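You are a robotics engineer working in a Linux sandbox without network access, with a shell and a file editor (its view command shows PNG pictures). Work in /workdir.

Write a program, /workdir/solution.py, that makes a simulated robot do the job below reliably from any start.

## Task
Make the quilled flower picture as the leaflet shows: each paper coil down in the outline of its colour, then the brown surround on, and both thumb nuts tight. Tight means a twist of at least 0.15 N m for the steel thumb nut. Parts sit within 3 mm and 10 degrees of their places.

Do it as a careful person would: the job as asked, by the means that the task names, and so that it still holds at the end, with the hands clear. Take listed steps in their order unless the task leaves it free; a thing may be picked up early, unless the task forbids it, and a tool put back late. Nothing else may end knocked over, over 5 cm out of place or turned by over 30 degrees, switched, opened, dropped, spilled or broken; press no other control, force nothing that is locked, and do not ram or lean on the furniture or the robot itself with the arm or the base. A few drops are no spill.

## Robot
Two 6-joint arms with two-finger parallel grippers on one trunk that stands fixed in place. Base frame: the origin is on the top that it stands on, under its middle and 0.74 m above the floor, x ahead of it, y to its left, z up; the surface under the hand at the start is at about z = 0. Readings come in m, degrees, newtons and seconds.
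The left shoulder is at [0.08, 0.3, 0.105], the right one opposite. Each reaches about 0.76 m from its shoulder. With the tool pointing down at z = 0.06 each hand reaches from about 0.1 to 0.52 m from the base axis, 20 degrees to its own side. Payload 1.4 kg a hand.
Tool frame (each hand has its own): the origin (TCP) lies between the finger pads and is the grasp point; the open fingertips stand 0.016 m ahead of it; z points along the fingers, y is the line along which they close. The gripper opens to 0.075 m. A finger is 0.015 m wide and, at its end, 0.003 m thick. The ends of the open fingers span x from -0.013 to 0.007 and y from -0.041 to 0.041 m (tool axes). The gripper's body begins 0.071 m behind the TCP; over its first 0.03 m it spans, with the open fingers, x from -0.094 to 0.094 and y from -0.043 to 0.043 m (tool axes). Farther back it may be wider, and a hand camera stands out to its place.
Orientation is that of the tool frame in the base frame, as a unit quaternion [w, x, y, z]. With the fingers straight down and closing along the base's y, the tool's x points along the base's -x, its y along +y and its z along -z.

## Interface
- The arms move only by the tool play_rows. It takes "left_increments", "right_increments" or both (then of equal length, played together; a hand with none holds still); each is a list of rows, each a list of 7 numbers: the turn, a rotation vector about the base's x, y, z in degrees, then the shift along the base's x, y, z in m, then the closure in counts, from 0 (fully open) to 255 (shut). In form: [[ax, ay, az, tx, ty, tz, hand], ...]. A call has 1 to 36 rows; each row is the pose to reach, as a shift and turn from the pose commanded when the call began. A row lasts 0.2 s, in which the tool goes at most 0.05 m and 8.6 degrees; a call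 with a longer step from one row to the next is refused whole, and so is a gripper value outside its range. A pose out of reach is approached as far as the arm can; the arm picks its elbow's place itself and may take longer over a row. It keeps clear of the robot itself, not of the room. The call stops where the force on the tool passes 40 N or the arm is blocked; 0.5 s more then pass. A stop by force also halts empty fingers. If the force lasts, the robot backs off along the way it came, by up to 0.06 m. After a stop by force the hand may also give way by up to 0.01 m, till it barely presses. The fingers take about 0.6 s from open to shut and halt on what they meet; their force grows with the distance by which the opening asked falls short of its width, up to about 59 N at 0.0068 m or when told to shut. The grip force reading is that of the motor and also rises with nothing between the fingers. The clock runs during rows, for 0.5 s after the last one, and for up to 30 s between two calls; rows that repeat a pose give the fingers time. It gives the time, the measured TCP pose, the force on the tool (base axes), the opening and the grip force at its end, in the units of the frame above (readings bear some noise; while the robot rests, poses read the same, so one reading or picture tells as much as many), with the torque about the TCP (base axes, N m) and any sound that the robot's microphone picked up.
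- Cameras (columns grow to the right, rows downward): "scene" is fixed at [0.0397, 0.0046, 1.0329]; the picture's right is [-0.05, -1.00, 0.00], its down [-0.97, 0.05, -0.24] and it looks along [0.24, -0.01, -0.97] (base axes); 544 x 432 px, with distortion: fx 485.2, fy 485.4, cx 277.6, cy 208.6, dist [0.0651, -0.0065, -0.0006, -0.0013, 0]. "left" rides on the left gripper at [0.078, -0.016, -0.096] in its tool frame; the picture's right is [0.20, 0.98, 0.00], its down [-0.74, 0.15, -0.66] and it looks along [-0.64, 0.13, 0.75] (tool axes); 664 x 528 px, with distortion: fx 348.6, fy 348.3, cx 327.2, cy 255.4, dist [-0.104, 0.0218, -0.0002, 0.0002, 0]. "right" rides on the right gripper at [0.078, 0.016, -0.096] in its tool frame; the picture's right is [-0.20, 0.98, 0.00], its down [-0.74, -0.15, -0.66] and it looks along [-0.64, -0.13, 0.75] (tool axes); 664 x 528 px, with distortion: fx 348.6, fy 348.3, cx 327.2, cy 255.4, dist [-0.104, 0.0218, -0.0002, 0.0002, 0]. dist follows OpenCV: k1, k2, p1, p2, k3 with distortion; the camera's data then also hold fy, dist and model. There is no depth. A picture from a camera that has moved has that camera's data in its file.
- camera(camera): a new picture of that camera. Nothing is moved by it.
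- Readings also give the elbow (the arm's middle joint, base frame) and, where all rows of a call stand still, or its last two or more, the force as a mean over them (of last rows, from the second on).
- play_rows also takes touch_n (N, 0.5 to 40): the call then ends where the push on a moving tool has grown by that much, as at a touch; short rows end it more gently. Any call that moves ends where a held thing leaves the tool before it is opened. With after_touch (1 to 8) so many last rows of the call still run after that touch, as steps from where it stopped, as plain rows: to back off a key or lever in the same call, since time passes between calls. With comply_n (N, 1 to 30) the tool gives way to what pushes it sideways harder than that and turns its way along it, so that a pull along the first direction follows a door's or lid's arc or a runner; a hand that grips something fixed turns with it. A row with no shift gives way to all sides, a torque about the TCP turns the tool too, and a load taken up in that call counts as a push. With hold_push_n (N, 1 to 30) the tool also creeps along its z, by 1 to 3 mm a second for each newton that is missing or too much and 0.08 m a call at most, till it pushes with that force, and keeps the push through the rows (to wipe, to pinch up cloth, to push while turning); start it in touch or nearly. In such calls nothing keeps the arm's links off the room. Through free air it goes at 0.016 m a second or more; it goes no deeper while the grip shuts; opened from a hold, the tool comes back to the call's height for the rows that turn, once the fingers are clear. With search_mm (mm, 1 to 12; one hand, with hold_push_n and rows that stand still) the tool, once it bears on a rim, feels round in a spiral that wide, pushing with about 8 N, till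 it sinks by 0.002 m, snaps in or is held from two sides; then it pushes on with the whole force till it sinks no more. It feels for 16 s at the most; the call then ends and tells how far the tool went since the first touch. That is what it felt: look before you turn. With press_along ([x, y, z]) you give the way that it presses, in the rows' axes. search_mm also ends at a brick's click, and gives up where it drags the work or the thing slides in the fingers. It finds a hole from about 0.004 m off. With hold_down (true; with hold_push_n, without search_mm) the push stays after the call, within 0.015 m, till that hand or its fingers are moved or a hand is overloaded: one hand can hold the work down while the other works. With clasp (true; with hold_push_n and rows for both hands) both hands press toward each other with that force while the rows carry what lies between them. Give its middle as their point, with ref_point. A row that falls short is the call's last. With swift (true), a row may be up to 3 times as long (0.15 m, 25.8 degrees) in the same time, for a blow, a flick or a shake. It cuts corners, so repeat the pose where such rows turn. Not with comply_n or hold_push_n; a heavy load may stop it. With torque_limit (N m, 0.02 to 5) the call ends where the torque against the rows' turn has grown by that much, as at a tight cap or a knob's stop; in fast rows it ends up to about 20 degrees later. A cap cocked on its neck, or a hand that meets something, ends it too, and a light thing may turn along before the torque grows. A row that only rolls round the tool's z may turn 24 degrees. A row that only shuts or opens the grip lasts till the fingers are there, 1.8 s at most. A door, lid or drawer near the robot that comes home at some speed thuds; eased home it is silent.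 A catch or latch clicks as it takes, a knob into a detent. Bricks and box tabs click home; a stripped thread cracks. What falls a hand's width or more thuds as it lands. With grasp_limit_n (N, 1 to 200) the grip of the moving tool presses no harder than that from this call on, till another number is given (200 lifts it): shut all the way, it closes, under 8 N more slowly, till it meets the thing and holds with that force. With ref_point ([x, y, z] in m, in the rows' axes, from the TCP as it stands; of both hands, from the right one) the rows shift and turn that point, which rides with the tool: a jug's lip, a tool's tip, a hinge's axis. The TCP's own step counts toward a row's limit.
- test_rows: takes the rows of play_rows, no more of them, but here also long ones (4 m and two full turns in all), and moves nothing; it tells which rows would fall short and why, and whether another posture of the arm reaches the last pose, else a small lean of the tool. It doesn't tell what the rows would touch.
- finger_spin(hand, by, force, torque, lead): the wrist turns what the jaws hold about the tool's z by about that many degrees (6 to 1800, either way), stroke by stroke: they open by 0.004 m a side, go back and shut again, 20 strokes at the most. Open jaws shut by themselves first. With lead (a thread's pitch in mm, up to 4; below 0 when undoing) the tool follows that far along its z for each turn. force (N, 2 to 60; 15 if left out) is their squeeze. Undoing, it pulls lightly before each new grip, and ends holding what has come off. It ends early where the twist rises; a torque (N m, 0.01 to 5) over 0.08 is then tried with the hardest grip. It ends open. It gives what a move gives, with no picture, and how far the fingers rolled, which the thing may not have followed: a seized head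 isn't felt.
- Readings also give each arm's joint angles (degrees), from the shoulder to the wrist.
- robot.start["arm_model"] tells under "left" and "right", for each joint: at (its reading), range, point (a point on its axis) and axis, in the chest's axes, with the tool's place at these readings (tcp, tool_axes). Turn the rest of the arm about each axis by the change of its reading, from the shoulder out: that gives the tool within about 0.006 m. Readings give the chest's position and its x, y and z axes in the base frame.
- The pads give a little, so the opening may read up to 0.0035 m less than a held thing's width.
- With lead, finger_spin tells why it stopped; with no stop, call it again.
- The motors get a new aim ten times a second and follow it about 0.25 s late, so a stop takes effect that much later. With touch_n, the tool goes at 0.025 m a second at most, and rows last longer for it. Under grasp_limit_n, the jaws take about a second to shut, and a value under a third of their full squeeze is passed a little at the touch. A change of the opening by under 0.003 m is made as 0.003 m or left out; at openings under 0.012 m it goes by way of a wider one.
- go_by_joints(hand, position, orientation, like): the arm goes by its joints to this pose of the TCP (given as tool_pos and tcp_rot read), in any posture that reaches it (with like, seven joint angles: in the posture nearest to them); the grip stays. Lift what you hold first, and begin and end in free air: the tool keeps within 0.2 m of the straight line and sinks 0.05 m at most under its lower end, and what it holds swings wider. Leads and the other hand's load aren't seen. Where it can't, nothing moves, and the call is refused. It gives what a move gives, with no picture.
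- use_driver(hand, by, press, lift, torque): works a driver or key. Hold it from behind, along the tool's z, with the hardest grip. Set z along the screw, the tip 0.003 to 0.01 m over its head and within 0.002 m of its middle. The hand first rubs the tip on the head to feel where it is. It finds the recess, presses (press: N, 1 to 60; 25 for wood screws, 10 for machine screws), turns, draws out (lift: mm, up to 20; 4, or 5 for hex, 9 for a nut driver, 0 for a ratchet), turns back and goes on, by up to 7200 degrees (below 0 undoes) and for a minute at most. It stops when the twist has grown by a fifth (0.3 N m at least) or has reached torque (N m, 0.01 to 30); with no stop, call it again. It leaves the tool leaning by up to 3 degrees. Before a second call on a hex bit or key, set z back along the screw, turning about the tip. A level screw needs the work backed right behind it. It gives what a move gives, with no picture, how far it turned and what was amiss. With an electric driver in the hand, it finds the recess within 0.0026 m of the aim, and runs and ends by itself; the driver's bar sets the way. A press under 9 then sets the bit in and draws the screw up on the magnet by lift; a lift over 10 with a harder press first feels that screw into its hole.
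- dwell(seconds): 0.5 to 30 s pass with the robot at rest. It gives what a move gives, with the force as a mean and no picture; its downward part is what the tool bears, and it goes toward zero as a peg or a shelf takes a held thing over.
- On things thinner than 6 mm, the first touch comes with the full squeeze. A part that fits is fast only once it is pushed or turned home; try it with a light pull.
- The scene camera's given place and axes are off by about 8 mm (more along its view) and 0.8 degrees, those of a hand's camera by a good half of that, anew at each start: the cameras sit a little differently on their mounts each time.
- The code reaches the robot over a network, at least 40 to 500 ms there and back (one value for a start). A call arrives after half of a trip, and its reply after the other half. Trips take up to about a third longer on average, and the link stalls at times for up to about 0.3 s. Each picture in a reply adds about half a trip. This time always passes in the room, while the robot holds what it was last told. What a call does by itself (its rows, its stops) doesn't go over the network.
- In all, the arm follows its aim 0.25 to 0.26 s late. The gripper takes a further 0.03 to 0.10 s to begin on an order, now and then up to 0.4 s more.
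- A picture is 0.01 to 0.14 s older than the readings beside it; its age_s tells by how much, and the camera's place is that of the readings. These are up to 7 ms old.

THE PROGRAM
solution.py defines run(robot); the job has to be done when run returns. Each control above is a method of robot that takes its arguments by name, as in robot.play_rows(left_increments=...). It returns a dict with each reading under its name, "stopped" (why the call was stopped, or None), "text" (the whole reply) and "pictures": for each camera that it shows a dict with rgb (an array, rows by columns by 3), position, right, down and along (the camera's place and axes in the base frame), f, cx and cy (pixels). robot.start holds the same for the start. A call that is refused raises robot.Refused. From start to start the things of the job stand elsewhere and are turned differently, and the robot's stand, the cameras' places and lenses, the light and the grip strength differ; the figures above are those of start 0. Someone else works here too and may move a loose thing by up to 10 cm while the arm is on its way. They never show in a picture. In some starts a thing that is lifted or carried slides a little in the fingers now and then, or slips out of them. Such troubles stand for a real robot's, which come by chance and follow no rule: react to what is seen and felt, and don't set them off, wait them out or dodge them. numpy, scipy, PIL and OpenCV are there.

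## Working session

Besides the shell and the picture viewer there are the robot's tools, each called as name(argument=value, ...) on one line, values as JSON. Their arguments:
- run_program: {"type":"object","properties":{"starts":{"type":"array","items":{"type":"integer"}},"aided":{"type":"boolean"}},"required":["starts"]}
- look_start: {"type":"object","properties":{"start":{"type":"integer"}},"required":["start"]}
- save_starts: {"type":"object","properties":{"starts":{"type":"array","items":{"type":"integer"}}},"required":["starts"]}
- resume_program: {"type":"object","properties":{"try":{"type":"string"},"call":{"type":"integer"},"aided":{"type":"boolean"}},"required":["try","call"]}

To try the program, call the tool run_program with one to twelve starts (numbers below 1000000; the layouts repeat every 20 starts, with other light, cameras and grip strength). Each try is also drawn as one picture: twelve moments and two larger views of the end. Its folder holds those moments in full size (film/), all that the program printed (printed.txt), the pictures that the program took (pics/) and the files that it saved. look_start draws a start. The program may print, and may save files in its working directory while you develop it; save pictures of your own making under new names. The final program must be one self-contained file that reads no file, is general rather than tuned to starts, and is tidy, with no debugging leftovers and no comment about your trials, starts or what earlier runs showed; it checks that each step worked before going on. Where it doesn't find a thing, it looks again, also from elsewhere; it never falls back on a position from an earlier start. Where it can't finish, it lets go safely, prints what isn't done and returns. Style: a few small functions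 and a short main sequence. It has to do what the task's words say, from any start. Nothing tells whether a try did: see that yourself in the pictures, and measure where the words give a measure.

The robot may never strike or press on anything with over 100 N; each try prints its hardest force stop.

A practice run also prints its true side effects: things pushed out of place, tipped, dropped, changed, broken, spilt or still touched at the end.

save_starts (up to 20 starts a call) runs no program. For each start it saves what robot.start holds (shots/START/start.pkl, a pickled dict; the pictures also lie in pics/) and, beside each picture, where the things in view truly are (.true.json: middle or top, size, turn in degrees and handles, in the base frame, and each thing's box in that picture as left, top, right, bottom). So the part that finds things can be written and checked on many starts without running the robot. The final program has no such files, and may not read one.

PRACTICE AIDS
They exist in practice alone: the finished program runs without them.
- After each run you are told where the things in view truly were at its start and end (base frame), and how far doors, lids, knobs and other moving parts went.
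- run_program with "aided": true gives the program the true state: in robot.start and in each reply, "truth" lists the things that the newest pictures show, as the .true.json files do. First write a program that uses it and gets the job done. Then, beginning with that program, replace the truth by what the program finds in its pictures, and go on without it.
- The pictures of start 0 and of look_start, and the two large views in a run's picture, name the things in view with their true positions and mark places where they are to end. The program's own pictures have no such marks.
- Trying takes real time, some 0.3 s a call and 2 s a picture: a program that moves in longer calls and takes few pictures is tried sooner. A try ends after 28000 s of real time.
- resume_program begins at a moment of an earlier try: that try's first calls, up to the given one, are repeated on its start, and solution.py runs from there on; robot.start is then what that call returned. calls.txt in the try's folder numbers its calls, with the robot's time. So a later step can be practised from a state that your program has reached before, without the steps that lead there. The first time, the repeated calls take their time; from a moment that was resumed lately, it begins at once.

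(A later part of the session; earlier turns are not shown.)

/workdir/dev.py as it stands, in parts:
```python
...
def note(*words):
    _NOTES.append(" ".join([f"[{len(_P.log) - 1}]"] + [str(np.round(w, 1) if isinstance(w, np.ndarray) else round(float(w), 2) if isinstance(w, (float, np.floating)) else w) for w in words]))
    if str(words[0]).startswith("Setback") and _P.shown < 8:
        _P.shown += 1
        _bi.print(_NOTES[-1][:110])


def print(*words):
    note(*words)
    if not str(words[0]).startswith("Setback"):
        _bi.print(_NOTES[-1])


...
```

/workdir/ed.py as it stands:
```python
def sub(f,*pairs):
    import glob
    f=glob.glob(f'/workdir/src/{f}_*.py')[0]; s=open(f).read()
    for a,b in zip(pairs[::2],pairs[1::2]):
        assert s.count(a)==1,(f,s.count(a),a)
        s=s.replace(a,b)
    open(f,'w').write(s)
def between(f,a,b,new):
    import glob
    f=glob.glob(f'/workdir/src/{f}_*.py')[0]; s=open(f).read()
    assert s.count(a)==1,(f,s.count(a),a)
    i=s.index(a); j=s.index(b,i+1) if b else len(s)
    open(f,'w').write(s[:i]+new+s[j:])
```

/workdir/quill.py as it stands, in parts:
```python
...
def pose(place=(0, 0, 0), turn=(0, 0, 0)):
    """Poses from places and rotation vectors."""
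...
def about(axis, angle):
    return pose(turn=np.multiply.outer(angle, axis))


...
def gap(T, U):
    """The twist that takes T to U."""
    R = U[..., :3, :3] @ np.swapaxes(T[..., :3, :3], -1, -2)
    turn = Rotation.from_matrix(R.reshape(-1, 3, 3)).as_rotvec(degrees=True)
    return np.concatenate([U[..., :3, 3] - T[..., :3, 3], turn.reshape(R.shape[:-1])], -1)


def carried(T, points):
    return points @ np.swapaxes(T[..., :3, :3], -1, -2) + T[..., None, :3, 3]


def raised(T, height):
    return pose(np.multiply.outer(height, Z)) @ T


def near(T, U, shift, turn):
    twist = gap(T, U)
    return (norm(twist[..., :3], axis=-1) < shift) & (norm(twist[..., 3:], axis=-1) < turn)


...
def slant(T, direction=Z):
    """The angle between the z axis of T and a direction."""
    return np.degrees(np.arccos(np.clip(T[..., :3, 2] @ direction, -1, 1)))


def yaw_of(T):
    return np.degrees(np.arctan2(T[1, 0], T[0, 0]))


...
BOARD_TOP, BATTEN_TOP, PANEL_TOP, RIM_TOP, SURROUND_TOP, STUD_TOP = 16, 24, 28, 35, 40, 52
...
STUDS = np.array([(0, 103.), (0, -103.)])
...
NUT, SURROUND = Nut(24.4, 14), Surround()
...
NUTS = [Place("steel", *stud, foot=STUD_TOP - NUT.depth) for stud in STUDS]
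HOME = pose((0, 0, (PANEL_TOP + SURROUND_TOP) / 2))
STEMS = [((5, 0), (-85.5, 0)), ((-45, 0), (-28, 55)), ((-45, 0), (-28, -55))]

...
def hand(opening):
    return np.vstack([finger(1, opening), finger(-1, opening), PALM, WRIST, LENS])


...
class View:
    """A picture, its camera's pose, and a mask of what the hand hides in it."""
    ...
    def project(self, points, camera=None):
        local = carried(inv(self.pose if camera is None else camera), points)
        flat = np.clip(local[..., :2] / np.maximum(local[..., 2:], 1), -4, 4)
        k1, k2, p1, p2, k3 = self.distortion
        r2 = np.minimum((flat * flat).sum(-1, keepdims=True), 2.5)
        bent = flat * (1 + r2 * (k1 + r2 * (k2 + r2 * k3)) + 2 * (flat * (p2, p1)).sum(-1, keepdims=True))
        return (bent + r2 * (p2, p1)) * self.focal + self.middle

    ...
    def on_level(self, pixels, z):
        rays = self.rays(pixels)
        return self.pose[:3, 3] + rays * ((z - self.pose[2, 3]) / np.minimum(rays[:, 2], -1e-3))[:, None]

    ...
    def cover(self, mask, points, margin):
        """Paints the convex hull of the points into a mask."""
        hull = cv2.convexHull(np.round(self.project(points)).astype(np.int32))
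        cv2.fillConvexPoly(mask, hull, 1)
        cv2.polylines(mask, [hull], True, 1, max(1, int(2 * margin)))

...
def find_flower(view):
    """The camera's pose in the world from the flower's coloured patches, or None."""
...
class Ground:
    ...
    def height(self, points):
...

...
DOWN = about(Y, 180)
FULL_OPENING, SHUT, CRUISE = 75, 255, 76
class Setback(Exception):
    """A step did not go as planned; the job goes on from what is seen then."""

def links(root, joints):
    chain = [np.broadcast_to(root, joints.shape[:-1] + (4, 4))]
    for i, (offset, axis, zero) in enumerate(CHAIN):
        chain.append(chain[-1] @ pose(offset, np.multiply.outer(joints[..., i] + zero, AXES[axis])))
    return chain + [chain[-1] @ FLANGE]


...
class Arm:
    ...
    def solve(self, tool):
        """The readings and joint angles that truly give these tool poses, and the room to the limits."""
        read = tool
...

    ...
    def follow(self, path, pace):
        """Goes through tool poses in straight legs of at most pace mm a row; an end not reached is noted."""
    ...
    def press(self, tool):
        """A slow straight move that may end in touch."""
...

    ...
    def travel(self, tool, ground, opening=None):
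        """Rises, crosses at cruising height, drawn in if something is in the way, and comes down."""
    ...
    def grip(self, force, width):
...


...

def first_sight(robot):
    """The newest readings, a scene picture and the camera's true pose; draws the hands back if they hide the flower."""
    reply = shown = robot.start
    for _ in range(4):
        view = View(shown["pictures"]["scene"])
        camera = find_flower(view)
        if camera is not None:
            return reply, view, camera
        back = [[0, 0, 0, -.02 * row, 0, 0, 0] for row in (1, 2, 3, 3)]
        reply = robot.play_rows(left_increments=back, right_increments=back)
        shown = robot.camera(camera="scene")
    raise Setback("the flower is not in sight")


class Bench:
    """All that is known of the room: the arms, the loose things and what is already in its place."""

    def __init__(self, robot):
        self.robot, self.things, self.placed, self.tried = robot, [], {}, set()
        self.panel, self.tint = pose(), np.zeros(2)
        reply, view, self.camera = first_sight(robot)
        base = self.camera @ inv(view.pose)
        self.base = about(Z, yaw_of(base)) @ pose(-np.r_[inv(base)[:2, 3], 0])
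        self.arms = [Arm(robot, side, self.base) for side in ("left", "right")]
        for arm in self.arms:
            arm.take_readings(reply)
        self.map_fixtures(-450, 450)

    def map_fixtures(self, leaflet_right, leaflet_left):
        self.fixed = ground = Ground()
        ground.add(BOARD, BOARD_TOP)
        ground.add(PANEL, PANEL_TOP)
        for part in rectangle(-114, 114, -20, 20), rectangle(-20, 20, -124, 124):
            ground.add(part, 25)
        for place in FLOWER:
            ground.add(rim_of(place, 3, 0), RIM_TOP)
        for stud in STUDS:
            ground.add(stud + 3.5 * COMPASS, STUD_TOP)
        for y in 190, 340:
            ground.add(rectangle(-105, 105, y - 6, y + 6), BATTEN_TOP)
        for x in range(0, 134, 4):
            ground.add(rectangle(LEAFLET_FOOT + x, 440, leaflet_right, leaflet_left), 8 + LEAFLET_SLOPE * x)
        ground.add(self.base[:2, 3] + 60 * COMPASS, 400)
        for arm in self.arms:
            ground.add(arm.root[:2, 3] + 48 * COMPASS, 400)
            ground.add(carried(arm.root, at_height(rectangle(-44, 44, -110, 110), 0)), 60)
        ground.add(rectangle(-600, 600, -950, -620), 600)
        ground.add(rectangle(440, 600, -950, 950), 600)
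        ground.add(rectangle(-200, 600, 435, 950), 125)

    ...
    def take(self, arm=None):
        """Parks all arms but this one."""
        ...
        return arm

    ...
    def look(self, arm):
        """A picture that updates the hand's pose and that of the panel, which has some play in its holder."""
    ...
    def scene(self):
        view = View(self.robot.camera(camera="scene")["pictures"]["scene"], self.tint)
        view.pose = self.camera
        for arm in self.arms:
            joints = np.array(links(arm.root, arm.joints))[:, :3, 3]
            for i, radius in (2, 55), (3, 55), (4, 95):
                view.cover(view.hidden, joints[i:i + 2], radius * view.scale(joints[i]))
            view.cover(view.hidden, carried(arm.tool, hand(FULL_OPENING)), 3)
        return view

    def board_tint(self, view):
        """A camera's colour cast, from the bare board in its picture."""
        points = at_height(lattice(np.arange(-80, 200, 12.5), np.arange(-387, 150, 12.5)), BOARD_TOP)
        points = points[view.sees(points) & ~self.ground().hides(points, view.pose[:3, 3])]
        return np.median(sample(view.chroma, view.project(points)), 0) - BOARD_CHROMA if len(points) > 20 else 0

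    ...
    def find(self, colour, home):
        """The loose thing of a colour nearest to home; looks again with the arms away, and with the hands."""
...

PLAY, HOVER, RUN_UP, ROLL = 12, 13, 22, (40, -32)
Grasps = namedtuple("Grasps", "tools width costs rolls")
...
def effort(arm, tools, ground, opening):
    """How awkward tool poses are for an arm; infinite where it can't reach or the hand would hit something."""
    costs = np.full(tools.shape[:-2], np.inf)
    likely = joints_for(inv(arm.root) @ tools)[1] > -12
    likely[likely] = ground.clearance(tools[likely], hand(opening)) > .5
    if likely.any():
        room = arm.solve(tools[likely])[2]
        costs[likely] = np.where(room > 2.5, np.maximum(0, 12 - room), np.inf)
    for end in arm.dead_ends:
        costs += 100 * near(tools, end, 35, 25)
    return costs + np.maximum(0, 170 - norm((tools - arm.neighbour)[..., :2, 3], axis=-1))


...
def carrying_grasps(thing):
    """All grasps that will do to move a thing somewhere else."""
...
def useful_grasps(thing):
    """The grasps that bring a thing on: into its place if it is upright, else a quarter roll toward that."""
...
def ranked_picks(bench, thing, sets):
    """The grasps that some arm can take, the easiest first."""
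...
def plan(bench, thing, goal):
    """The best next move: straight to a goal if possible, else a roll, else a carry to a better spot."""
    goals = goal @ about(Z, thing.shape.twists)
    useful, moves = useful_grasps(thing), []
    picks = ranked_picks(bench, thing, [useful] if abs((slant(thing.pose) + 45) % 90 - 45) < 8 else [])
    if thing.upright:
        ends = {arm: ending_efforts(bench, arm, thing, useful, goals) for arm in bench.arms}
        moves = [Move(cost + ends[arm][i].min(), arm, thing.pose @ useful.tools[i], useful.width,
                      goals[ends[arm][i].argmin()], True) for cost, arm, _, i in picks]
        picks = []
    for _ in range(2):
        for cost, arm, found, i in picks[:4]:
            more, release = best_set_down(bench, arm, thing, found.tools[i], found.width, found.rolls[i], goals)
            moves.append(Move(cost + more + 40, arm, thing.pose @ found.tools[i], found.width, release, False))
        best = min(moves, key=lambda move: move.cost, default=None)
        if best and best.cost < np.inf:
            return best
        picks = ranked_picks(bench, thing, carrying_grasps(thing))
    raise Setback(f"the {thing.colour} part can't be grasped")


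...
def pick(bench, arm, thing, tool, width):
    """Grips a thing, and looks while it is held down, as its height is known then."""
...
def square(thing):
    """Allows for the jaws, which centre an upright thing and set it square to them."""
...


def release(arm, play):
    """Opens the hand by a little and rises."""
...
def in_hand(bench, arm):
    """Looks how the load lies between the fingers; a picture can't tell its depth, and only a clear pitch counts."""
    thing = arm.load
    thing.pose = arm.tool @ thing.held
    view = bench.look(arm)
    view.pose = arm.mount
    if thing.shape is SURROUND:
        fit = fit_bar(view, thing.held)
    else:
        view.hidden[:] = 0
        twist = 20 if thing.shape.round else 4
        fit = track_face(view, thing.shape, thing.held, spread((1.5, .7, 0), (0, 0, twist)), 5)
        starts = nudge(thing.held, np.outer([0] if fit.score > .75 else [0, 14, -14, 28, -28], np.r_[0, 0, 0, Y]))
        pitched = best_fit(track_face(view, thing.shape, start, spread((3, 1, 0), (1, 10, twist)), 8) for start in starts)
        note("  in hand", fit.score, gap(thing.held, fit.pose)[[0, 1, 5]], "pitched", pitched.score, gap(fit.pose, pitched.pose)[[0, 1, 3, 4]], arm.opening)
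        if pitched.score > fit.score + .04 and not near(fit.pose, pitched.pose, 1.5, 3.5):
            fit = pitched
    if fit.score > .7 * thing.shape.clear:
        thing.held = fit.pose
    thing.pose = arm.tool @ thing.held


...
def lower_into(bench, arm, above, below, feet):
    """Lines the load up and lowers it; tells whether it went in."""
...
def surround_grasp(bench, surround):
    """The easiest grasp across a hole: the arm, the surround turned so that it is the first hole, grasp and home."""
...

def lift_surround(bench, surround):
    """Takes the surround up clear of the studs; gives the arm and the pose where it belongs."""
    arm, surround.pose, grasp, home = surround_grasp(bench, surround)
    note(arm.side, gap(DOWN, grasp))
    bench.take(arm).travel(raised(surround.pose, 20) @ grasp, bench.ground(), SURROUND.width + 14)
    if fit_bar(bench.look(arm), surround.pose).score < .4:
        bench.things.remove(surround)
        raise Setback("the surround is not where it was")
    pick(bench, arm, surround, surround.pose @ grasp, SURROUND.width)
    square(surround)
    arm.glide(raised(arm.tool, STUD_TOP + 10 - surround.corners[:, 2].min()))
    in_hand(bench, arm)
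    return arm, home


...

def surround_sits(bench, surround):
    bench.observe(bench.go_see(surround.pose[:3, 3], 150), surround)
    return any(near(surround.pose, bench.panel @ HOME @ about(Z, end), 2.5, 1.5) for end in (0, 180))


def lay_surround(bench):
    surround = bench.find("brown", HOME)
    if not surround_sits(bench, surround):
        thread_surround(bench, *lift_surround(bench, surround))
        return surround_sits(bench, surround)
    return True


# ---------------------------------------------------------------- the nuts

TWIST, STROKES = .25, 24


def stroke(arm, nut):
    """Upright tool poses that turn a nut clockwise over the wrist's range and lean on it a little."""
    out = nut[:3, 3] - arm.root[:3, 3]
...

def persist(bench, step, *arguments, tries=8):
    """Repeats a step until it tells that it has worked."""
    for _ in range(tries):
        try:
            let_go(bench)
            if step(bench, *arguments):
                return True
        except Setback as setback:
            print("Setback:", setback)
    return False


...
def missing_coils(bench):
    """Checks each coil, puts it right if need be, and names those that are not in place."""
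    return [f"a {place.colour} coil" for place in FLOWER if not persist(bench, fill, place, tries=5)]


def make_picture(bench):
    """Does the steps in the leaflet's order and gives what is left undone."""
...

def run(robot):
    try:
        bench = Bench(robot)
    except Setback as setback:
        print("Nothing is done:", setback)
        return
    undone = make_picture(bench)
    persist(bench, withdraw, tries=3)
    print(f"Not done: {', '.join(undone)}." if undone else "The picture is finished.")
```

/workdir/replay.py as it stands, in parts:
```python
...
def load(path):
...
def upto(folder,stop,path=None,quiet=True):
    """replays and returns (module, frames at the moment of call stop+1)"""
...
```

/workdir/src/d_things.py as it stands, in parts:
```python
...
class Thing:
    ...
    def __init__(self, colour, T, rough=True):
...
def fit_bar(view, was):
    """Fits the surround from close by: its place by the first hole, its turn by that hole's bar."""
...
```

View /workdir/v/a.png

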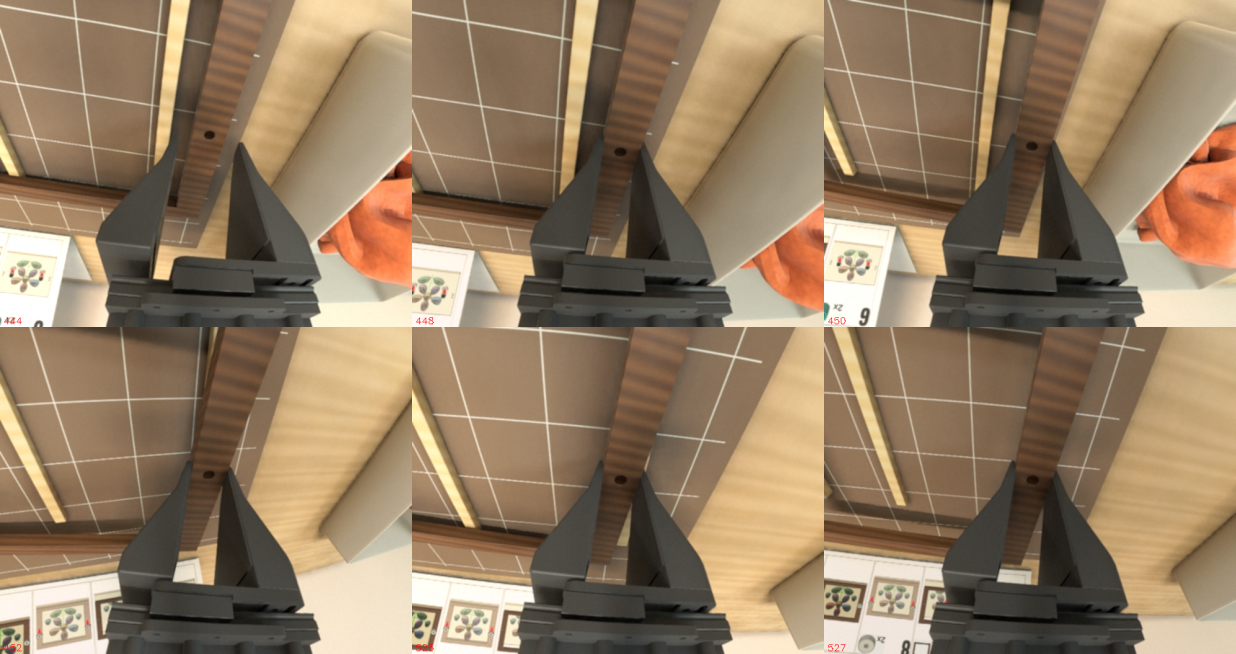

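```bash
cd /workdir && cat replay.py t60.py t55.py ed.py mk.sh; python - <<'E'
import pickle
o=pickle.load(open('/workdir/runs/016_start2/out.pkl','rb'))
print(o[0][3])
for yaw,x,y,t in o[:60]:
    s=t['text'] if isinstance(t,dict) else t
    print(yaw,x,y,s[28:100]) if y in(-.19,-.13) else None
E
```

```text
import pickle, numpy as np, cv2, glob, sys, importlib.util
class Done(BaseException): pass
class Replay:
    replay=True
    class Refused(Exception): pass
    def __init__(self, folder, stop=10**9):
        self.folder=folder; self.entries=pickle.load(open(folder+'/log.pkl','rb')); self.i=0; self.stop=stop
        files=sorted((f for f in glob.glob(folder+'/pics/*.png') if '/000_' not in f),key=lambda f:int(f.split('/')[-1].split('_')[0]))
        self.files=dict(zip([i for i,e in enumerate(self.entries) if e[0]=='camera'],files))
        self.start=self.reply(0)
    def reply(self,i):
        r=self.entries[i][2]
        if isinstance(r,str): raise self.Refused(r)
        r=dict(r)
        if r.get('pictures'):
            r['pictures']={k:dict(p,rgb=cv2.imread(self.files[i] if i else f'{self.folder}/pics/000_{k}.png')[...,::-1]) for k,p in r['pictures'].items()}
        return r
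    def __getattr__(self,name):
        def call(**kw):
            self.i+=1
            if self.i>=len(self.entries) or self.i>self.stop: raise Done()
            n,k,_=self.entries[self.i]
            if n!=name or k.get('camera')!=kw.get('camera'): print('DIVERGED at',self.i,n,name); raise Done()
            return self.reply(self.i)
        return call
def load(path):
    spec=importlib.util.spec_from_file_location('prog',path); m=importlib.util.module_from_spec(spec); spec.loader.exec_module(m); return m
def upto(folder,stop,path=None,quiet=True):
    """replays and returns (module, frames at the moment of call stop+1)"""
    m=load(path or folder+'/solution.py'); r=Replay(folder,stop)
    import io,contextlib
    try:
        with contextlib.redirect_stdout(io.StringIO() if quiet else sys.stdout): m.run(r)
    except Done as e:
        tb=e.__traceback__; frames={}
        while tb: frames[tb.tb_frame.f_code.co_name]=tb.tb_frame.f_locals; tb=tb.tb_next
        return m,frames
    return m,None
from replay import *
np.set_printoptions(suppress=True,linewidth=200,precision=1)
folder='runs/015_start3'
m=load(folder+'/solution.py'); r=Replay(folder,442); out=sys.stdout
ot=m.track_face
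def tf(view,shape,start,doubt,reach):
    f=ot(view,shape,start,doubt,reach)
    if r.i>=437: print(r.i,m.gap(np.eye(4),start),'->',m.gap(np.eye(4),f.pose),round(f.score,2),file=out)
    return f
m.track_face=tf
import io,contextlib
try:
    with contextlib.redirect_stdout(io.StringIO()): m.run(r)
except Done: pass
from replay import *
np.set_printoptions(suppress=True,linewidth=200,precision=2)
folder='runs/014_start6'
m=load(folder+'/solution.py'); r=Replay(folder,64); out=sys.stdout
of=m.Bench.fit_near
def fn(bench,view,thing):
    if r.i==64:
        p=view.project(np.array([[-76,-79,45.]]))[0].astype(int)
        print(view.tint,view.rgb[p[1],p[0]],view.chroma[p[1],p[0]],view.grey[p[1],p[0]],file=out)
        mask=view.coloured('orange')
        for b in m.blobs(mask,9):
            print(len(b),b.mean(0),np.percentile(np.linalg.norm(m.sample(view.chroma,b),axis=1),[15,50,85]),file=out)
        cv2.imwrite('v/a.png',np.hstack([view.rgb[...,::-1],np.dstack([mask*255]*3)]))
    return of(bench,view,thing)
m.Bench.fit_near=fn
import io,contextlib
try:
    with contextlib.redirect_stdout(io.StringIO()): m.run(r)
except Done: pass
def sub(f,*pairs):
    import glob
    f=glob.glob(f'/workdir/src/{f}_*.py')[0]; s=open(f).read()
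    for a,b in zip(pairs[::2],pairs[1::2]):
        assert s.count(a)==1,(f,s.count(a),a)
        s=s.replace(a,b)
    open(f,'w').write(s)
def between(f,a,b,new):
    import glob
    f=glob.glob(f'/workdir/src/{f}_*.py')[0]; s=open(f).read()
    assert s.count(a)==1,(f,s.count(a),a)
    i=s.index(a); j=s.index(b,i+1) if b else len(s)
    open(f,'w').write(s[:i]+new+s[j:])
# mk.sh experiment.py checkpoint.txt
sh build.sh; (cat $1; echo; echo "STATE = '$(cat $2)'") >> solution.py
{'stopped': None, 'text': "right hand would fall short: row 7, 8, 9, 10, 11 (row 7: the arm would meet the robot's body; short by 0.005 m and 0.0 degrees; no clear posture reaches the last pose from here)", 'right hand would fall short': "row 7, 8, 9, 10, 11 (row 7: the arm would meet the robot's body; short by 0.005 m and 0.0 degrees; no clear posture reaches the last pose from here)", 'truth': [{'name': 'centre coil', 'centre': [0.179, -0.087, 0.025], 'size': [0.024, 0.023, 0.017], 'yaw': 81.0, 'tilt': 0, 'foot_top_z': [0.016, 0.033]}, {'name': 'petal coil', 'centre': [0.129, -0.168, 0.009], 'size': [0.04, 0.024, 0.017], 'yaw': -91.0, 'tilt': 0, 'foot_top_z': [0.0, 0.017]}, {'name': 'petal coil', 'centre': [0.291, -0.196, 0.025], 'size': [0.04, 0.024, 0.017], 'yaw': -147.0, 'tilt': 0, 'foot_top_z': [0.016, 0.033]}, {'name': 'petal coil', 'centre': [0.25, -0.071, 0.025], 'size': [0.04, 0.024, 0.017], 'yaw': 175.0, 'tilt': 0, 'foot_top_z': [0.016, 0.033]}, {'name': 'petal coil', 'centre': [0.487, -0.208, 0.025], 'size': [0.04, 0.024, 0.017], 'yaw': 53.0, 'tilt': 0, 'foot_top_z': [0.016, 0.033]}, {'name': 'petal coil', 'centre': [0.442, -0.298, 0.025], 'size': [0.04, 0.024, 0.017], 'yaw': -170.0, 'tilt': 0, 'foot_top_z': [0.016, 0.033]}, {'name': 'leaf coil', 'centre': [0.408, -0.134, 0.025], 'size':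 [0.046, 0.018, 0.017], 'yaw': -131.0, 'tilt': 0, 'foot_top_z': [0.016, 0.033]}, {'name': 'bud coil', 'centre': [0.211, -0.331, 0.009], 'size': [0.018, 0.018, 0.017], 'yaw': 0.0, 'tilt': 90, 'foot_top_z': [-0.004, 0.021]}, {'name': 'leaf coil', 'centre': [0.306, -0.308, 0.025], 'size': [0.046, 0.018, 0.017], 'yaw': 45.0, 'tilt': 0, 'foot_top_z': [0.016, 0.033]}, {'name': 'bud coil', 'centre': [0.443, -0.012, 0.025], 'size': [0.018, 0.018, 0.017], 'yaw': -120.0, 'tilt': 0, 'foot_top_z': [0.016, 0.033]}, {'name': 'picture surround', 'centre': [0.285, 0.35, 0.03], 'size': [0.23, 0.21, 0.012], 'yaw': -90.0, 'tilt': 0, 'foot_top_z': [0.024, 0.036]}, {'name': 'steel thumb nut', 'centre': [0.351, -0.084, 0.023], 'size': [0.025, 0.025, 0.014], 'yaw': 41.0, 'tilt': 0, 'foot_top_z': [0.016, 0.03]}, {'name': 'steel thumb nut', 'centre': [0.479, 0.19, 0.023], 'size': [0.025, 0.025, 0.014], 'yaw': 132.0, 'tilt': 0, 'foot_top_z': [0.016, 0.03]}, {'name': 'quilling board', 'centre': [0.33, 0.085, 0.013], 'size': [0.8, 0.33, 0.025], 'yaw': -90.0, 'tilt': 0, 'foot_top_z': [0.0, 0.025]}, {'name': 'picture panel', 'centre': [0.285, 0.085, 0.034], 'size': [0.23, 0.21, 0.036], 'yaw': -90.0, 'tilt': 0, 'foot_top_z': [0.016, 0.052]}, {'name': 'quilling leaflet', 'centre': [0.613, 0.1, 0.133], 'size': [0.42, 0.193, 0.265], 'yaw': -90.0, 'tilt': 0, 'foot_top_z': [0.0, 0.265]}], 'pictures': {}}
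0 0 -0.19  row 7, 8, 9, 10, 11 (row 7: the arm would meet the robot's body; short 
0 0 -0.13 
0 0.03 -0.19  row 6, 7, 8, 9, 10, 11 (row 6: the arm would meet the robot's body; sho
0 0.03 -0.13 
0 0.06 -0.19  row 6, 7, 8, 9, 10, 11 (row 6: the arm would meet the robot's body; sho
0 0.06 -0.13 
0 0.09 -0.19  row 6, 7, 8, 9, 10, 11 (row 6: the arm would meet the robot's body; sho
0 0.09 -0.13 
0 0.12 -0.19 
0 0.12 -0.13 
0 0.15 -0.19 
0 0.15 -0.13 
90 0 -0.19  row 10, 11 (row 10: the arm would meet the robot's body; short by 0.007
90 0 -0.13  row 2, 3, 4, 5, 6, 7, 8, 9, 10, 11 (row 2: the arm would meet the robot
90 0.03 -0.19  row 6, 7, 8, 9, 10, 11 (row 6: the arm would meet the robot's body; sho
90 0.03 -0.13 
90 0.06 -0.19  row 4, 5, 6, 7, 8, 9, 10, 11 (row 4: the arm would meet the robot's bod
90 0.06 -0.13 
90 0.09 -0.19  row 5, 6, 7, 8, 9, 10, 11 (row 5: the arm would meet the robot's body; 
90 0.09 -0.13 
90 0.12 -0.19  row 6, 7, 8, 9, 10, 11 (row 6: the arm would meet the robot's body; sho
90 0.12 -0.13 
90 0.15 -0.19 
90 0.15 -0.13 
```

```bash
cd /workdir && cat > t61.py <<'E'
from replay import *
np.set_printoptions(suppress=True,linewidth=200,precision=1)
folder,stop=sys.argv[1],int(sys.argv[2])
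m,fr=upto(folder,stop)
print(list(fr))
a=fr['approach']; bench,thing=a['bench'],a['thing']
print(thing.colour,m.gap(np.eye(4),thing.pose),'base',(np.linalg.inv(bench.base)@thing.pose)[:3,3])
ground=bench.ground(thing,2)
u=m.useful_grasps(thing)
for arm in bench.arms:
    tools=thing.pose@u.tools
    for i,t in enumerate(tools):
        if u.costs[i]==np.inf: continue
        out=[]
        for T in t,t@m.pose(-m.RUN_UP*m.Z):
            _,j,room=arm.solve(T)
            pts=m.carried(T,m.hand(u.width+12)); c=pts[:,2]-ground.height(pts)
            out+=[j.round(),round(room),round(c.min()),m.hand(u.width+12)[c.argmin()].round(),int(ground.height(pts)[c.argmin()])]
        print(arm.side,i,*out)
print([ (round(p[0]),p[1].side) for p in m.ranked_picks(bench,thing,m.carrying_grasps(thing))][:12])
E
python t61.py runs/017_start2 76; python t61.py runs/017_start15 300; grep -n "teal" runs/017_start15/notes.txt | head -5
```

```text
['upto', 'run', 'make_picture', 'persist', 'fill', 'g', 'bring', 'approach', 'travel', 'follow', 'play', 'call']
red [-157.3 -253.6    8.6    0.2    0.3  -91.1] base [ 109.2 -152.1    8.6]
left 0 [-84.  74.  14. 101.  87.   5.] -13 -341 [-94. -62. -50.] 400 [-84.  72.  14. 103.  87.   5.] -15 -319 [-94. -62. -50.] 400
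left 1 [-83.  72.  14.  94.  88.   6.] -11 -11 [-37. -18. -24.] 60 [-83.  69.  14.  96.  88.   6.] -11 11 [-37. -18. -24.] 60
left 2 [-83.  51.  52.  66.  90.   6.] 22 9 [ 6. 18. 16.] 0 [-82.  50.  49.  70.  90.   6.] 18 31 [ 6. 18. 16.] 0
left 3 [-82.  39.  74.  47.  91.   6.] 28 9 [ 6. 18. 16.] 0 [-82.  36.  74.  50.  91.   6.] 28 30 [ 6. 18. 16.] 0
left 4 [ -81.   30.   91.   49.   90. -172.] -54 9 [-6. 18. 16.] 0 [ -81.   28.   89.   53.   90. -172.] -54 31 [-6. 18. 16.] 0
left 5 [ -81.   39.   74.   66.   88. -172.] -54 -287 [106.  30. -88.] 400 [ -81.   38.   70.   71.   88. -172.] -54 -265 [106.  30. -88.] 400
left 6 [ -82.   51.   51.   87.   87. -173.] -55 -306 [106.  30. -88.] 400 [ -82.   53.   43.   93.   87. -173.] -55 -284 [106.  30. -88.] 400
left 7 [ -83.   72.   14.  114.   85. -174.] -56 -327 [106.   0. -88.] 400 [ -83.   70.   14.  116.   85. -174.] -56 -307 [106.   0. -88.] 400
right 0 [ 38. -46. 157.  63.  83. 131.] -13 -341 [-94. -62. -50.] 400 [ 36. -47. 152.  69.  83. 129.] -11 -319 [-94. -62. -50.] 400
right 1 [ 51. -37. 152.  65.  91. 143.] -25 -11 [-37. -18. -24.] 60 [ 51. -38. 147.  71.  91. 143.] -25 11 [-37. -18. -24.] 60
right 2 [ 59. -26. 146.  69.  96. 152.] -34 9 [ 6. 18. 16.] 0 [ 60. -27. 141.  74.  96. 152.] -34 31 [ 6. 18. 16.] 0
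right 3 [ 65. -15. 140.  73.  99. 158.] -40 9 [ 6. 18. 16.] 0 [ 66. -15. 135.  79.  99. 159.] -41 30 [ 6. 18. 16.] 0
right 4 [ 71.  -4. 134.  60.  94. -16.] 22 9 [-6. 18. 16.] 0 [ 71.  -5. 130.  65.  94. -16.] 23 31 [-6. 18. 16.] 0
right 5 [ 68. -15. 140.  55.  91. -20.] 16 -287 [106.  30. -88.] 400 [ 68. -17. 136.  61.  91. -20.] 20 -265 [106.  30. -88.] 400
right 6 [ 64. -26. 146.  51.  87. -23.] 10 -306 [106.  30. -88.] 400 [ 63. -28. 142.  58.  86. -24.] 14 -284 [106.  30. -88.] 400
right 7 [ 58. -37. 151.  49.  81. -28.] 5 -327 [106.   0. -88.] 400 [ 56. -40. 147.  56.  80. -30.] 9 -307 [106.   0. -88.] 400
[(16, 'right'), (20, 'right'), (22, 'right'), (24, 'right'), (24, 'right'), (26, 'right'), (26, 'right'), (26, 'right'), (28, 'right'), (28, 'right'), (28, 'right'), (28, 'right')]
['upto', 'run', 'make_picture', 'persist', 'fill', 'g', 'bring', 'approach', 'travel', 'follow', 'play', 'call']
teal [-111.9 -417.8    8.9    1.9  126.5  126.4] base [ 217.9 -277.     8.9]
left 1 [ -69.   46.   77.   27.  103. -159.] -41 -4 [-21. -15.  -4.] 16 [ -69.   42.   80.   29.  103. -158.] -40 8 [-11. -15.  10.] 16
left 2 [-71.  54.  55.  33. 104.  18.] 30 2 [106.   0. -88.] 16 [-71.  50.  60.  33. 104.  18.] 35 8 [ 6. 15. 10.] 16
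right 1 [ 41.  10. 134.  61. 112. -45.] 22 -4 [-21. -15.  -4.] 16 [ 43.   9. 130.  67. 112. -43.] 21 8 [-11. -15.  10.] 16
right 2 [ 29.  -2. 136.  72. 123. 126.] -8 2 [106.   0. -88.] 16 [ 33.  -2. 132.  78. 121. 130.] -12 8 [ 6. 15. 10.] 16
[(22, 'right'), (22, 'right'), (24, 'right'), (24, 'right'), (24, 'right'), (24, 'right'), (26, 'right'), (26, 'right'), (26, 'right'), (26, 'right'), (26, 'right'), (28, 'right')]
99:[269] teal right final [ 164.5 -183.3   24.5] 0 tilt 20
106:[284] inspect teal True [ 0.9  0.2 -0.8] 0.1
109:[302] teal left relay [-111.9 -417.8    8.9] 90 tilt 40
113:[324] teal left relay [-112.1 -417.7    8.9] 90 tilt 40
117:[346] teal left relay [-112.  -417.7    8.9] 90 tilt 40
```

```bash
cd /workdir && for d in runs/015_* runs/017_*; do echo $d; grep -E "Setback|caught" $d/notes.txt | grep -v "out of reach" | cut -c1-110 | head -8; grep "in hand" $d/notes.txt | python -c "
import sys,re
for l in sys.stdin:
    v=re.findall(r'-?\d+\.?\d*',l)
    v=[float(x) for x in v]
    if v[1]<.6 or abs(v[2])>1.8 or abs(v[3])>1.5: print('   ',l.strip()[:130])
" | head -8; done
```

```text
runs/015_start2
[77] Setback: the red part is not where it was
    [254]   in hand 0.92 [ -2.9  -1.1 -24.1] free 0.97 [ 2.7  0.5 -3.3  0.3  1.5] 17.2
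runs/015_start3
[302] Setback: keeps catching
[554] Setback: the left arm stopped: stopped in row 8 (left hand): the held thing left the tool; the commanded
[568] Setback: the part isn't properly between the fingers
[570] Setback: the left arm stopped: stopped in row 3 (left hand): the held thing left the tool; the commanded
[706] Setback: the right arm stopped: stopped in row 13 (right hand): the held thing left the tool; the comman
[720] Setback: the right arm stopped: stopped in row 14 (right hand): the held thing left the tool; the comman
[741] Setback: the right arm stopped: stopped in row 10 (right hand): the held thing left the tool; the comman
[755] Setback: the right arm stopped: stopped in row 10 (right hand): the held thing left the tool; the comman
    [256]   in hand 0.88 [-1.9 -0.4 -0.7] free 0.85 [ 0.5  0.  -0.8 -0.6 -0.7] 16.8
    [284]   in hand 0.45 [ -0.5  -0.6 -15.9] free 0.79 [ 1.6  0.4 -0.8  0.3  8.2] 17.1
    [292]   in hand 0.27 [-0.3  0.5 16.7] free 0.63 [ 0.4 -0.6 -0.1 -1.8  8.7] 17.1
    [294]   in hand 0.58 [-0. -0. -0.] free 0.57 [-0.1  0.   0.1 -1.6 -0.2] 17.1
    [298]   in hand 0.58 [-0.   0.   0.1] free 0.58 [ 0.2  0.1 -0.2 -1.6  0.1] 17.1
    [448]   in hand 0.33 [ 3.9  0.2 11.3] free 0.98 [-6.1  0.2  7.6 -2.6  1.6] 23.4
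runs/015_start4
[283] Setback: keeps catching
[366] Setback: the surround is not where it was
    [251]   in hand 0.3 [-0.4  0.3 12.3] free 0.74 [-2.6 -1.   3.2 -2.1  4.2] 17.0
    [425]   in hand 0.91 [ 2.1 -0.3 39. ] free 0.99 [-2.9  0.7  3.5 -1.5 -0.9] 23.5
runs/015_start5
[702] Setback: keeps catching
    [288]   in hand 0.89 [-2.5 -0.5 -1.5] free 0.88 [ 0.8  0.2 -1.  -2.1  0.1] 17.1
runs/017_start12
runs/017_start15
    [224]   in hand 0.81 [ 1.9 -0.3 -0.9] pitched 0.85 [ 0.1 -0.2  1.2  1. ] 17.6
runs/017_start2
runs/017_start8
[512] Setback: the surround keeps catching
[582] Setback: the surround can't be grasped
[585] Setback: the surround can't be grasped
[588] Setback: the surround can't be grasped
[591] Setback: the surround can't be grasped
[594] Setback: the surround can't be grasped
[597] Setback: the surround can't be grasped
    [262]   in hand 0.81 [ 2.4 -0.5 -0.9] pitched 0.9 [ 0.3 -0.3  2.2  2.8] 17.9
```

```bash
cd /workdir && cp -r src src_v5 && python - <<'E'
from ed import *
sub('f', 'PLAY, HOVER, RUN_UP, ROLL = 12, 13, 22, (40, -32)', 'PLAY, HOVER, RUN_UP, ROLL, AWKWARD = 12, 13, 22, (40, -32), 60',
 'np.maximum(0, 170 - norm((tools', 'np.maximum(0, 250 - norm((tools',
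 '''    picks = ranked_picks(bench, thing, [useful] if abs((slant(thing.pose) + 45) % 90 - 45) < 8 else [])
''','''    level = abs((slant(thing.pose) + 45) % 90 - 45) < 8
    picks = [pick for pick in ranked_picks(bench, thing, [useful]) if level and pick[0] < AWKWARD]
''')
sub('a', '''HOME = pose((0, 0, (PANEL_TOP + SURROUND_TOP) / 2))
''','''HOME, RACK = pose((0, 0, (PANEL_TOP + SURROUND_TOP) / 2)), pose((0, 265, BATTEN_TOP + 6))
''')
sub('c', '''def links(root, joints):''','''class Lost(Exception):
    """The board is no longer where it was measured."""


def links(root, joints):''')
between('e','def first_sight(robot):','class Bench:','''def first_sight(robot):
    """The readings, a scene picture and the camera's true pose; draws the hands back if they hide the flower."""
    reply = robot.dwell(seconds=.5)
    for _ in range(4):
        view = View(robot.camera(camera="scene")["pictures"]["scene"])
        camera = find_flower(view)
        if camera is not None:
            return reply, view, camera
        back = [[0, 0, 0, -.02 * row, 0, 0, 0] for row in (1, 2, 3, 3)]
        reply = robot.play_rows(left_increments=back, right_increments=back)
    raise Setback("the flower is not in sight")


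''')
sub('e','''    def __init__(self, robot):
        self.robot, self.things, self.placed, self.tried = robot, [], {}, set()
''','''    def __init__(self, robot, tried):
        self.robot, self.things, self.placed, self.tried = robot, [], {}, tried
''','''            view.cover(view.hidden, carried(arm.tool, hand(FULL_OPENING)), 3)
        return view
''','''            view.cover(view.hidden, carried(arm.tool, hand(FULL_OPENING)), 3)
        camera = find_flower(view)
        if camera is not None:
            note("  flower", view.on_level(view.project(HOME[None, :3, 3], camera), HOME[2, 3])[0, :2])
        if camera is not None and norm(view.on_level(view.project(HOME[None, :3, 3], camera), HOME[2, 3])[0, :2]) > 12:
            raise Lost("the board has moved")
        return view
''','''        for y in 190, 340:
''','''        for y in RACK[1, 3] + np.array([-75, 75]):
''')
between('g','def lift_surround(bench, surround):','def surround_sits(','''def take_surround(bench, surround):
    """Grips the surround; gives the arm and the pose where it belongs."""
    arm, surround.pose, grasp, home = surround_grasp(bench, surround)
    note(arm.side, gap(DOWN, grasp))
    bench.take(arm).travel(raised(surround.pose, 20) @ grasp, bench.ground(), SURROUND.width + 14)
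    if fit_bar(bench.look(arm), surround.pose).score < .4:
        bench.things.remove(surround)
        raise Setback("the surround is not where it was")
    pick(bench, arm, surround, surround.pose @ grasp, SURROUND.width)
    square(surround)
    return arm, home


def hung(first, second):
    """The shift and tilt that lift the surround's two holes by these heights."""
    return pose((first + second) / 2 * Z, np.degrees((first - second) / np.ptp(STUDS[:, 1])) * X)


def fly(arm, *stations):
    """Carries the surround over these poses, so high that it clears the studs even if it sags."""
    tools = [pose((*T[:2, 3], HOME[2, 3]), yaw_of(T) * Z) @ hung(40, 62) @ inv(arm.load.held) for T in stations]
    arm.follow([raised(arm.tool, (tools[0] - arm.tool)[2, 3]), *tools], 12)


def thread_surround(bench, arm, home):
    """Lowers the hole in the hand over its stud, then the other hole, then both over the studs' shoulders."""
    def threaded(above, below, feet, shifts):
        return any(lower_into(bench, arm, shift @ home @ above, shift @ home @ below, feet) for shift in shifts)

    stud, feet = home @ pose(SURROUND.handle), SURROUND.feet
    slides = pose(np.outer([0, 0, 1.2, -1.2, 2.2, -2.2], X))
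    swings = stud @ about(Z, [0, 0, .4, -.4, .8, -.8]) @ inv(stud)
    for station in arm.load.pose, home:
        fly(arm, station)
        in_hand(bench, arm)
    if not (threaded(hung(27, 34), hung(18, 28), feet[:1], slides)
            and threaded(hung(18, 27.5), hung(16, 16), feet[1:], swings)):
        raise Setback("the surround keeps catching")
    if threaded(hung(14.5, 14.5), hung(6, 6), feet, slides[:4]):
        arm.press(bench.panel @ home @ hung(1, 1) @ inv(arm.load.held))
    arm.load.pose = bench.panel @ home
    release(arm, 9)


def put_back(arm, home):
    """Lays the surround on its rack, to be grasped anew."""
    rack = RACK @ about(Z, yaw_of(home))
    fly(arm, arm.tool @ arm.load.held, rack)
    arm.follow([rack @ hung(*heights) @ inv(arm.load.held) for heights in ((18, 24), (3, 3))], (12, 4))
    arm.load.pose = rack
    release(arm, 9)


''')
between('g','def lay_surround(bench):','# ---------------------------------------------------------------- the nuts','''def lay_surround(bench):
    surround = bench.find("brown", HOME)
    if surround_sits(bench, surround):
        return True
    arm, home = take_surround(bench, surround)
    try:
        thread_surround(bench, arm, home)
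    except Setback:
        arm.grip(SURROUND.force, SURROUND.width)
        put_back(arm, home)
        raise
    return surround_sits(bench, surround)


''')
sub('g','''        fit = fit_bar(view, thing.held)
    else:''','''        fit = fit_bar(view, thing.held)
        if fit.score < .8 or not near(fit.pose, thing.held, 3, 2):
            raise Setback("the surround has slid in the fingers")
    else:''')
between('g','def run(robot):',None,'''def run(robot):
    undone, tried = ["everything"], set()
    for _ in range(3):
        try:
            bench = Bench(robot, tried)
            undone = make_picture(bench)
            persist(bench, withdraw)
        except (Setback, Lost) as trouble:
            print("Setback:", trouble)
        if not undone:
            break
    print(f"Not done: {', '.join(undone)}." if undone else "The picture is finished.")
''')
sub('g','def persist(bench, step, *arguments, tries=8):','def persist(bench, step, *arguments, tries=6):','persist(bench, fill, place, tries=5)','persist(bench, fill, place, tries=3)')
E
grep -n "def fit_bar" -A10 src/d_things.py; grep -h "  bar" runs/015_*/notes.txt runs/017_start12/notes.txt | awk '{print $3}' | sort -n | uniq -c | head -20
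```

```text
159:def fit_bar(view, was):
160-    """Fits the surround from close by: its place by the first hole, its turn by that hole's bar."""
161-    hole = track_thing(view, dark_disc(STUDS[0], 3.8, 6), was, spread((1.5, .7, 0), 0), 5)
162-    start, doubt = hole.pose if hole.score > .7 else was, np.zeros((6, 6))
163-    doubt[:, 5] = np.r_[start[:3, :3] @ np.radians(np.cross(SURROUND.handle, Z)), start[:3, 2]] / 2
164-    fit = track_surround(view, start, doubt, 3, from_y=0)
165-    note("  bar", hole.score, fit.found.mean(), gap(was, start)[:2], gap(was, fit.pose)[3:].round(2).tolist())
166-    return fit._replace(score=max(hole.score, fit.found.mean()))
167-
168-
169-def find_surround(view):
      1 -0.06
      1 0.0
      1 0.01
      1 0.02
      1 0.03
      2 0.06
      2 0.09
      2 0.1
      1 0.11
      1 0.12
      1 0.13
      1 0.14
      1 0.2
      1 0.24
      1 0.4
      1 0.57
      1 0.63
      1 0.73
      1 0.74
      2 0.75
```

```bash
cd /workdir && awk -F'[][]' '$2>=322 && $2<=362' runs/017_start12/notes.txt | cut -c1-120; awk -F'[][]' '$2>=350 && $2<=400' runs/015_start5/notes.txt | grep -E "bar|off" | cut -c1-120
```

```text
[322] surround 0.8 0.68 [  0.1 265.7  30.    0.    0.   -0. ]
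[322] left [ -0.  103.   12.7   0.    0.    0. ]
[324]   bar 1.0 0.54 [-0.9  0.3] [0.0, 0.0, 0.09]
[328]   gripped [0.3 0.1 0.2] [-0.4  0.2  0.1]
[330]   bar 0.99 0.54 [0.8 0.2] [0.0, -0.0, 0.02]
[332]   bar 0.97 0.62 [ 0. -0.] [-0.0, -0.0, -0.1]
[334]   bar 0.98 0.6 [-0.  0.] [0.0, 0.0, 0.05]
[334]    off 64.5 [-0.7  1.1  0.7] [-0.7  1.1  0.7] [-0.1, 0.2, -0.1]
[336]   bar 0.98 0.66 [ 0. -0.] [0.0, -0.0, 0.01]
[336]    off 64.5 [-0.4  0.9 -0.4] [-0.4  0.9 -0.4] [-0.6, 1.0, -0.7]
[338]   bar 0.99 0.62 [ 0. -0.] [-0.0, 0.0, -0.06]
[338]    off 64.5 [-0.8  0.2 -0.3] [-0.8  0.2 -0.3] [1.3, -1.2, -0.9]
[340]   bar 0.99 0.47 [-0.  0.] [0.0, 0.0, 0.29]
[340]    off 57.0 [-0.4 -0.2  1.7] [-0.4 -0.2  1.7] [0.5, -0.2, -1.0]
[342]   bar 0.99 0.37 [0. 0.] [0.0, 0.0, 0.32]
[342]    off 56.75 [-1.2  0.4 -0.1] [-1.2  0.4 -0.1] [-1.6, 0.7, -1.5]
[344]   bar 0.99 0.41 [-0.  0.] [-0.0, -0.0, -0.33]
[344]    off 56.75 [1.2 0.4 0.4] [1.2 0.4 0.4] [2.8, -2.0, -0.3]
[346]   bar 0.98 0.56 [-0. -0.] [-0.0, 0.0, -0.22]
[346]    off 56.75 [2.  0.5 0.1] [2.  0.5 0.1] [-0.8, 0.0, -0.6]
[348]   bar 0.97 0.5 [0. 0.] [-0.0, -0.0, -0.2]
[348]    off 56.75 [ 2.   0.9 -0.1] [ 2.   0.9 -0.1] [2.8, -1.2, -1.5]
[350]   bar 0.97 0.4 [-0. -0.] [0.0, 0.0, 0.52]
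[350]    off 50.0 [-1.7  0.6  2.9] [-1.7  0.6  2.9] [-2.3, 2.6, -1.9]
[352]   bar 0.96 0.41 [0. 0.] [0.0, 0.0, 0.29]
[352]    off 48.5 [ 0.3 -0.1  0.4] [-1.9 -0.1  1.1] [1.4, -0.8, -0.7]
[354]   bar 0.93 0.45 [0. 0.] [-0.0, 0.0, -0.03]
[354]    off 48.5 [-0.2 -0.3 -0.1] [-1.7 -0.3  0.5] [-0.9, 0.1, -0.7]
[356]   bar 0.96 0.42 [-0.  0.] [-0.0, 0.0, -0.01]
[356]    off 48.5 [-0.6 -0.2 -0.1] [-1.6 -0.2  0.5] [-2.1, 2.1, -1.7]
[358]   bar 0.95 0.42 [0. 0.] [0.0, -0.0, 0.01]
[358]    off 48.5 [-0.7 -0.3  0. ] [-1.6 -0.2  0.6] [-0.1, 0.0, -1.1]
[360]   bar 0.02 0.32 [0. 0.] [0.0, -0.0, 0.27]
[360]    off 40.0 [-1.2 -0.3  2.8] [-1.3 -0.3  4.7] [0.2, 0.7, 3.1]
[362]   bar 0.73 0.47 [-0.2  0. ] [-0.0, -0.0, -0.73]
[362]    off 48.5 [-0.9  0.8 -1.7] [ 1.6  0.8 -2. ] [0.4, 0.4, -2.5]
[354]   bar 0.98 0.68 [1.2 0.2] [-0.0, -0.0, -0.13]
[356]   bar 0.96 0.69 [0. 0.] [-0.0, -0.0, -0.02]
[358]   bar 0.97 0.61 [-0.  0.] [0.0, 0.0, 0.01]
[358]    off 64.5 [0.9 0.3 0.4] [0.9 0.3 0.4] [0.8, -0.2, -0.3]
[360]   bar 0.97 0.67 [ 0. -0.] [0.0, 0.0, 0.0]
[360]    off 64.5 [0.4 1.  0.2] [0.4 1.  0.2] [2.0, -1.8, -1.2]
[362]   bar 0.97 0.67 [-0.  0.] [-0.0, 0.0, -0.04]
[362]    off 64.5 [0.4 1.  0.2] [0.4 1.  0.2] [1.3, -0.7, -1.9]
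[364]   bar 0.97 0.66 [ 0. -0.] [0.0, -0.0, 0.06]
[364]    off 64.5 [0.3 1.  0.2] [0.3 1.  0.2] [1.8, -1.0, -0.8]
[366]   bar 0.95 0.47 [-0.1 -0. ] [0.0, 0.0, 0.2]
[366]    off 57.0 [-0.5 -0.1  0.5] [-0.5 -0.1  0.5] [1.8, -0.4, 0.3]
[368]   bar 0.97 0.41 [0. 0.] [0.0, 0.0, 0.44]
[368]    off 56.75 [-2.6  0.5  0.3] [-2.6  0.5  0.3] [0.8, 0.5, -1.2]
[370]   bar 0.98 0.41 [ 0. -0.] [-0.0, -0.0, -0.16]
[370]    off 56.75 [-0.2 -0.1  1.5] [-0.2 -0.1  1.5] [-2.8, 1.4, -1.5]
[372]   bar 0.97 0.42 [-0.   0.1] [-0.0, -0.0, -0.64]
[372]    off 50.0 [ 3.1 -0.5  7.2] [ 3.1 -0.5  7.2] [-1.9, 4.1, 0.3]
[374]   bar 0.94 0.67 [ 0. -0.] [-0.0, -0.0, -0.26]
[374]    off 56.75 [-1.3 -0.1 -1.2] [-1.3 -0.1 -1.2] [2.3, -1.9, -0.3]
[376]   bar 0.95 0.54 [-0.1  0. ] [0.0, 0.0, 0.22]
[376]    off 56.75 [-1.3  0.4 -0.8] [-1.3  0.4 -0.8] [-0.3, -0.3, -1.5]
[378]   bar 0.97 0.47 [ 0. -0.] [0.0, 0.0, 0.3]
[378]    off 56.75 [-0.7  0.2  1.1] [-0.7  0.2  1.1] [3.1, -1.9, -1.0]
[380]   bar 0.95 0.61 [0.1 0.1] [-0.0, -0.0, -0.09]
[380]    off 50.0 [0.1 1.4 2.5] [0.1 1.4 2.5] [-1.6, 1.2, -1.8]
[382]   bar 0.94 0.39 [ 0. -0.] [0.0, 0.0, 0.61]
[382]    off 48.5 [ 0.  -0.2  1.3] [-2.7 -0.2  3.1] [-0.7, 0.7, -0.8]
[384]   bar 0.94 0.41 [ 0. -0.] [0.0, -0.0, 0.08]
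[384]    off 48.5 [-0.1 -0.5  0.8] [-1.6 -0.5  2.4] [-1.8, 1.8, -1.3]
[386]   bar 0.94 0.44 [0. 0.] [0.0, 0.0, 0.07]
[386]    off 48.5 [-0.6 -0.3  0.3] [-2.4 -0.2  1.7] [-1.5, 0.5, -2.2]
[388]   bar 0.92 0.37 [ 0. -0.] [-0.0, -0.0, -0.6]
[388]    off 48.5 [-0.5 -0.1  0.1] [ 0.3 -0.1  0.4] [-1.8, 1.6, -1.3]
[390]   bar 0.09 0.31 [0. 0.] [0.0, 0.0, 0.76]
[390]    off 40.0 [-0.9 -0.4  2.1] [ 0.3 -0.4  4.5] [2.2, 0.8, 2.8]
[392]   bar 0.89 0.45 [-0.   0.1] [0.0, 0.0, 0.63]
[392]    off 48.5 [ 0.2 -0.5 -0.5] [-1.9 -0.4 -0.1] [-1.8, 0.9, -2.1]
[394]   bar 0.92 0.43 [0. 0.] [0.0, -0.0, 0.02]
[394]    off 48.5 [-0.2 -0.3 -0.7] [-1.9 -0.3 -0.1] [2.7, -1.3, -0.9]
[396]   bar 0.93 0.35 [-0.1 -0.1] [-0.0, -0.0, -0.63]
[396]    off 48.5 [-0.5 -0.3  1.2] [ 0.4 -0.3  1.3] [-2.3, 2.3, -1.3]
[398]   bar 0.03 0.57 [0. 0.] [0.0, 0.0, 0.47]
[398]    off 40.0 [-1.1 -0.4  2.7] [-1.2 -0.4  4.3] [-2.7, 1.4, 1.1]
[400]   bar 0.75 0.42 [-0.   0.1] [0.0, 0.0, 0.19]
[400]    off 48.5 [ 0.5 -0.4 -1.8] [-0.6 -0.4 -2. ] [1.2, 0.1, -2.1]
```

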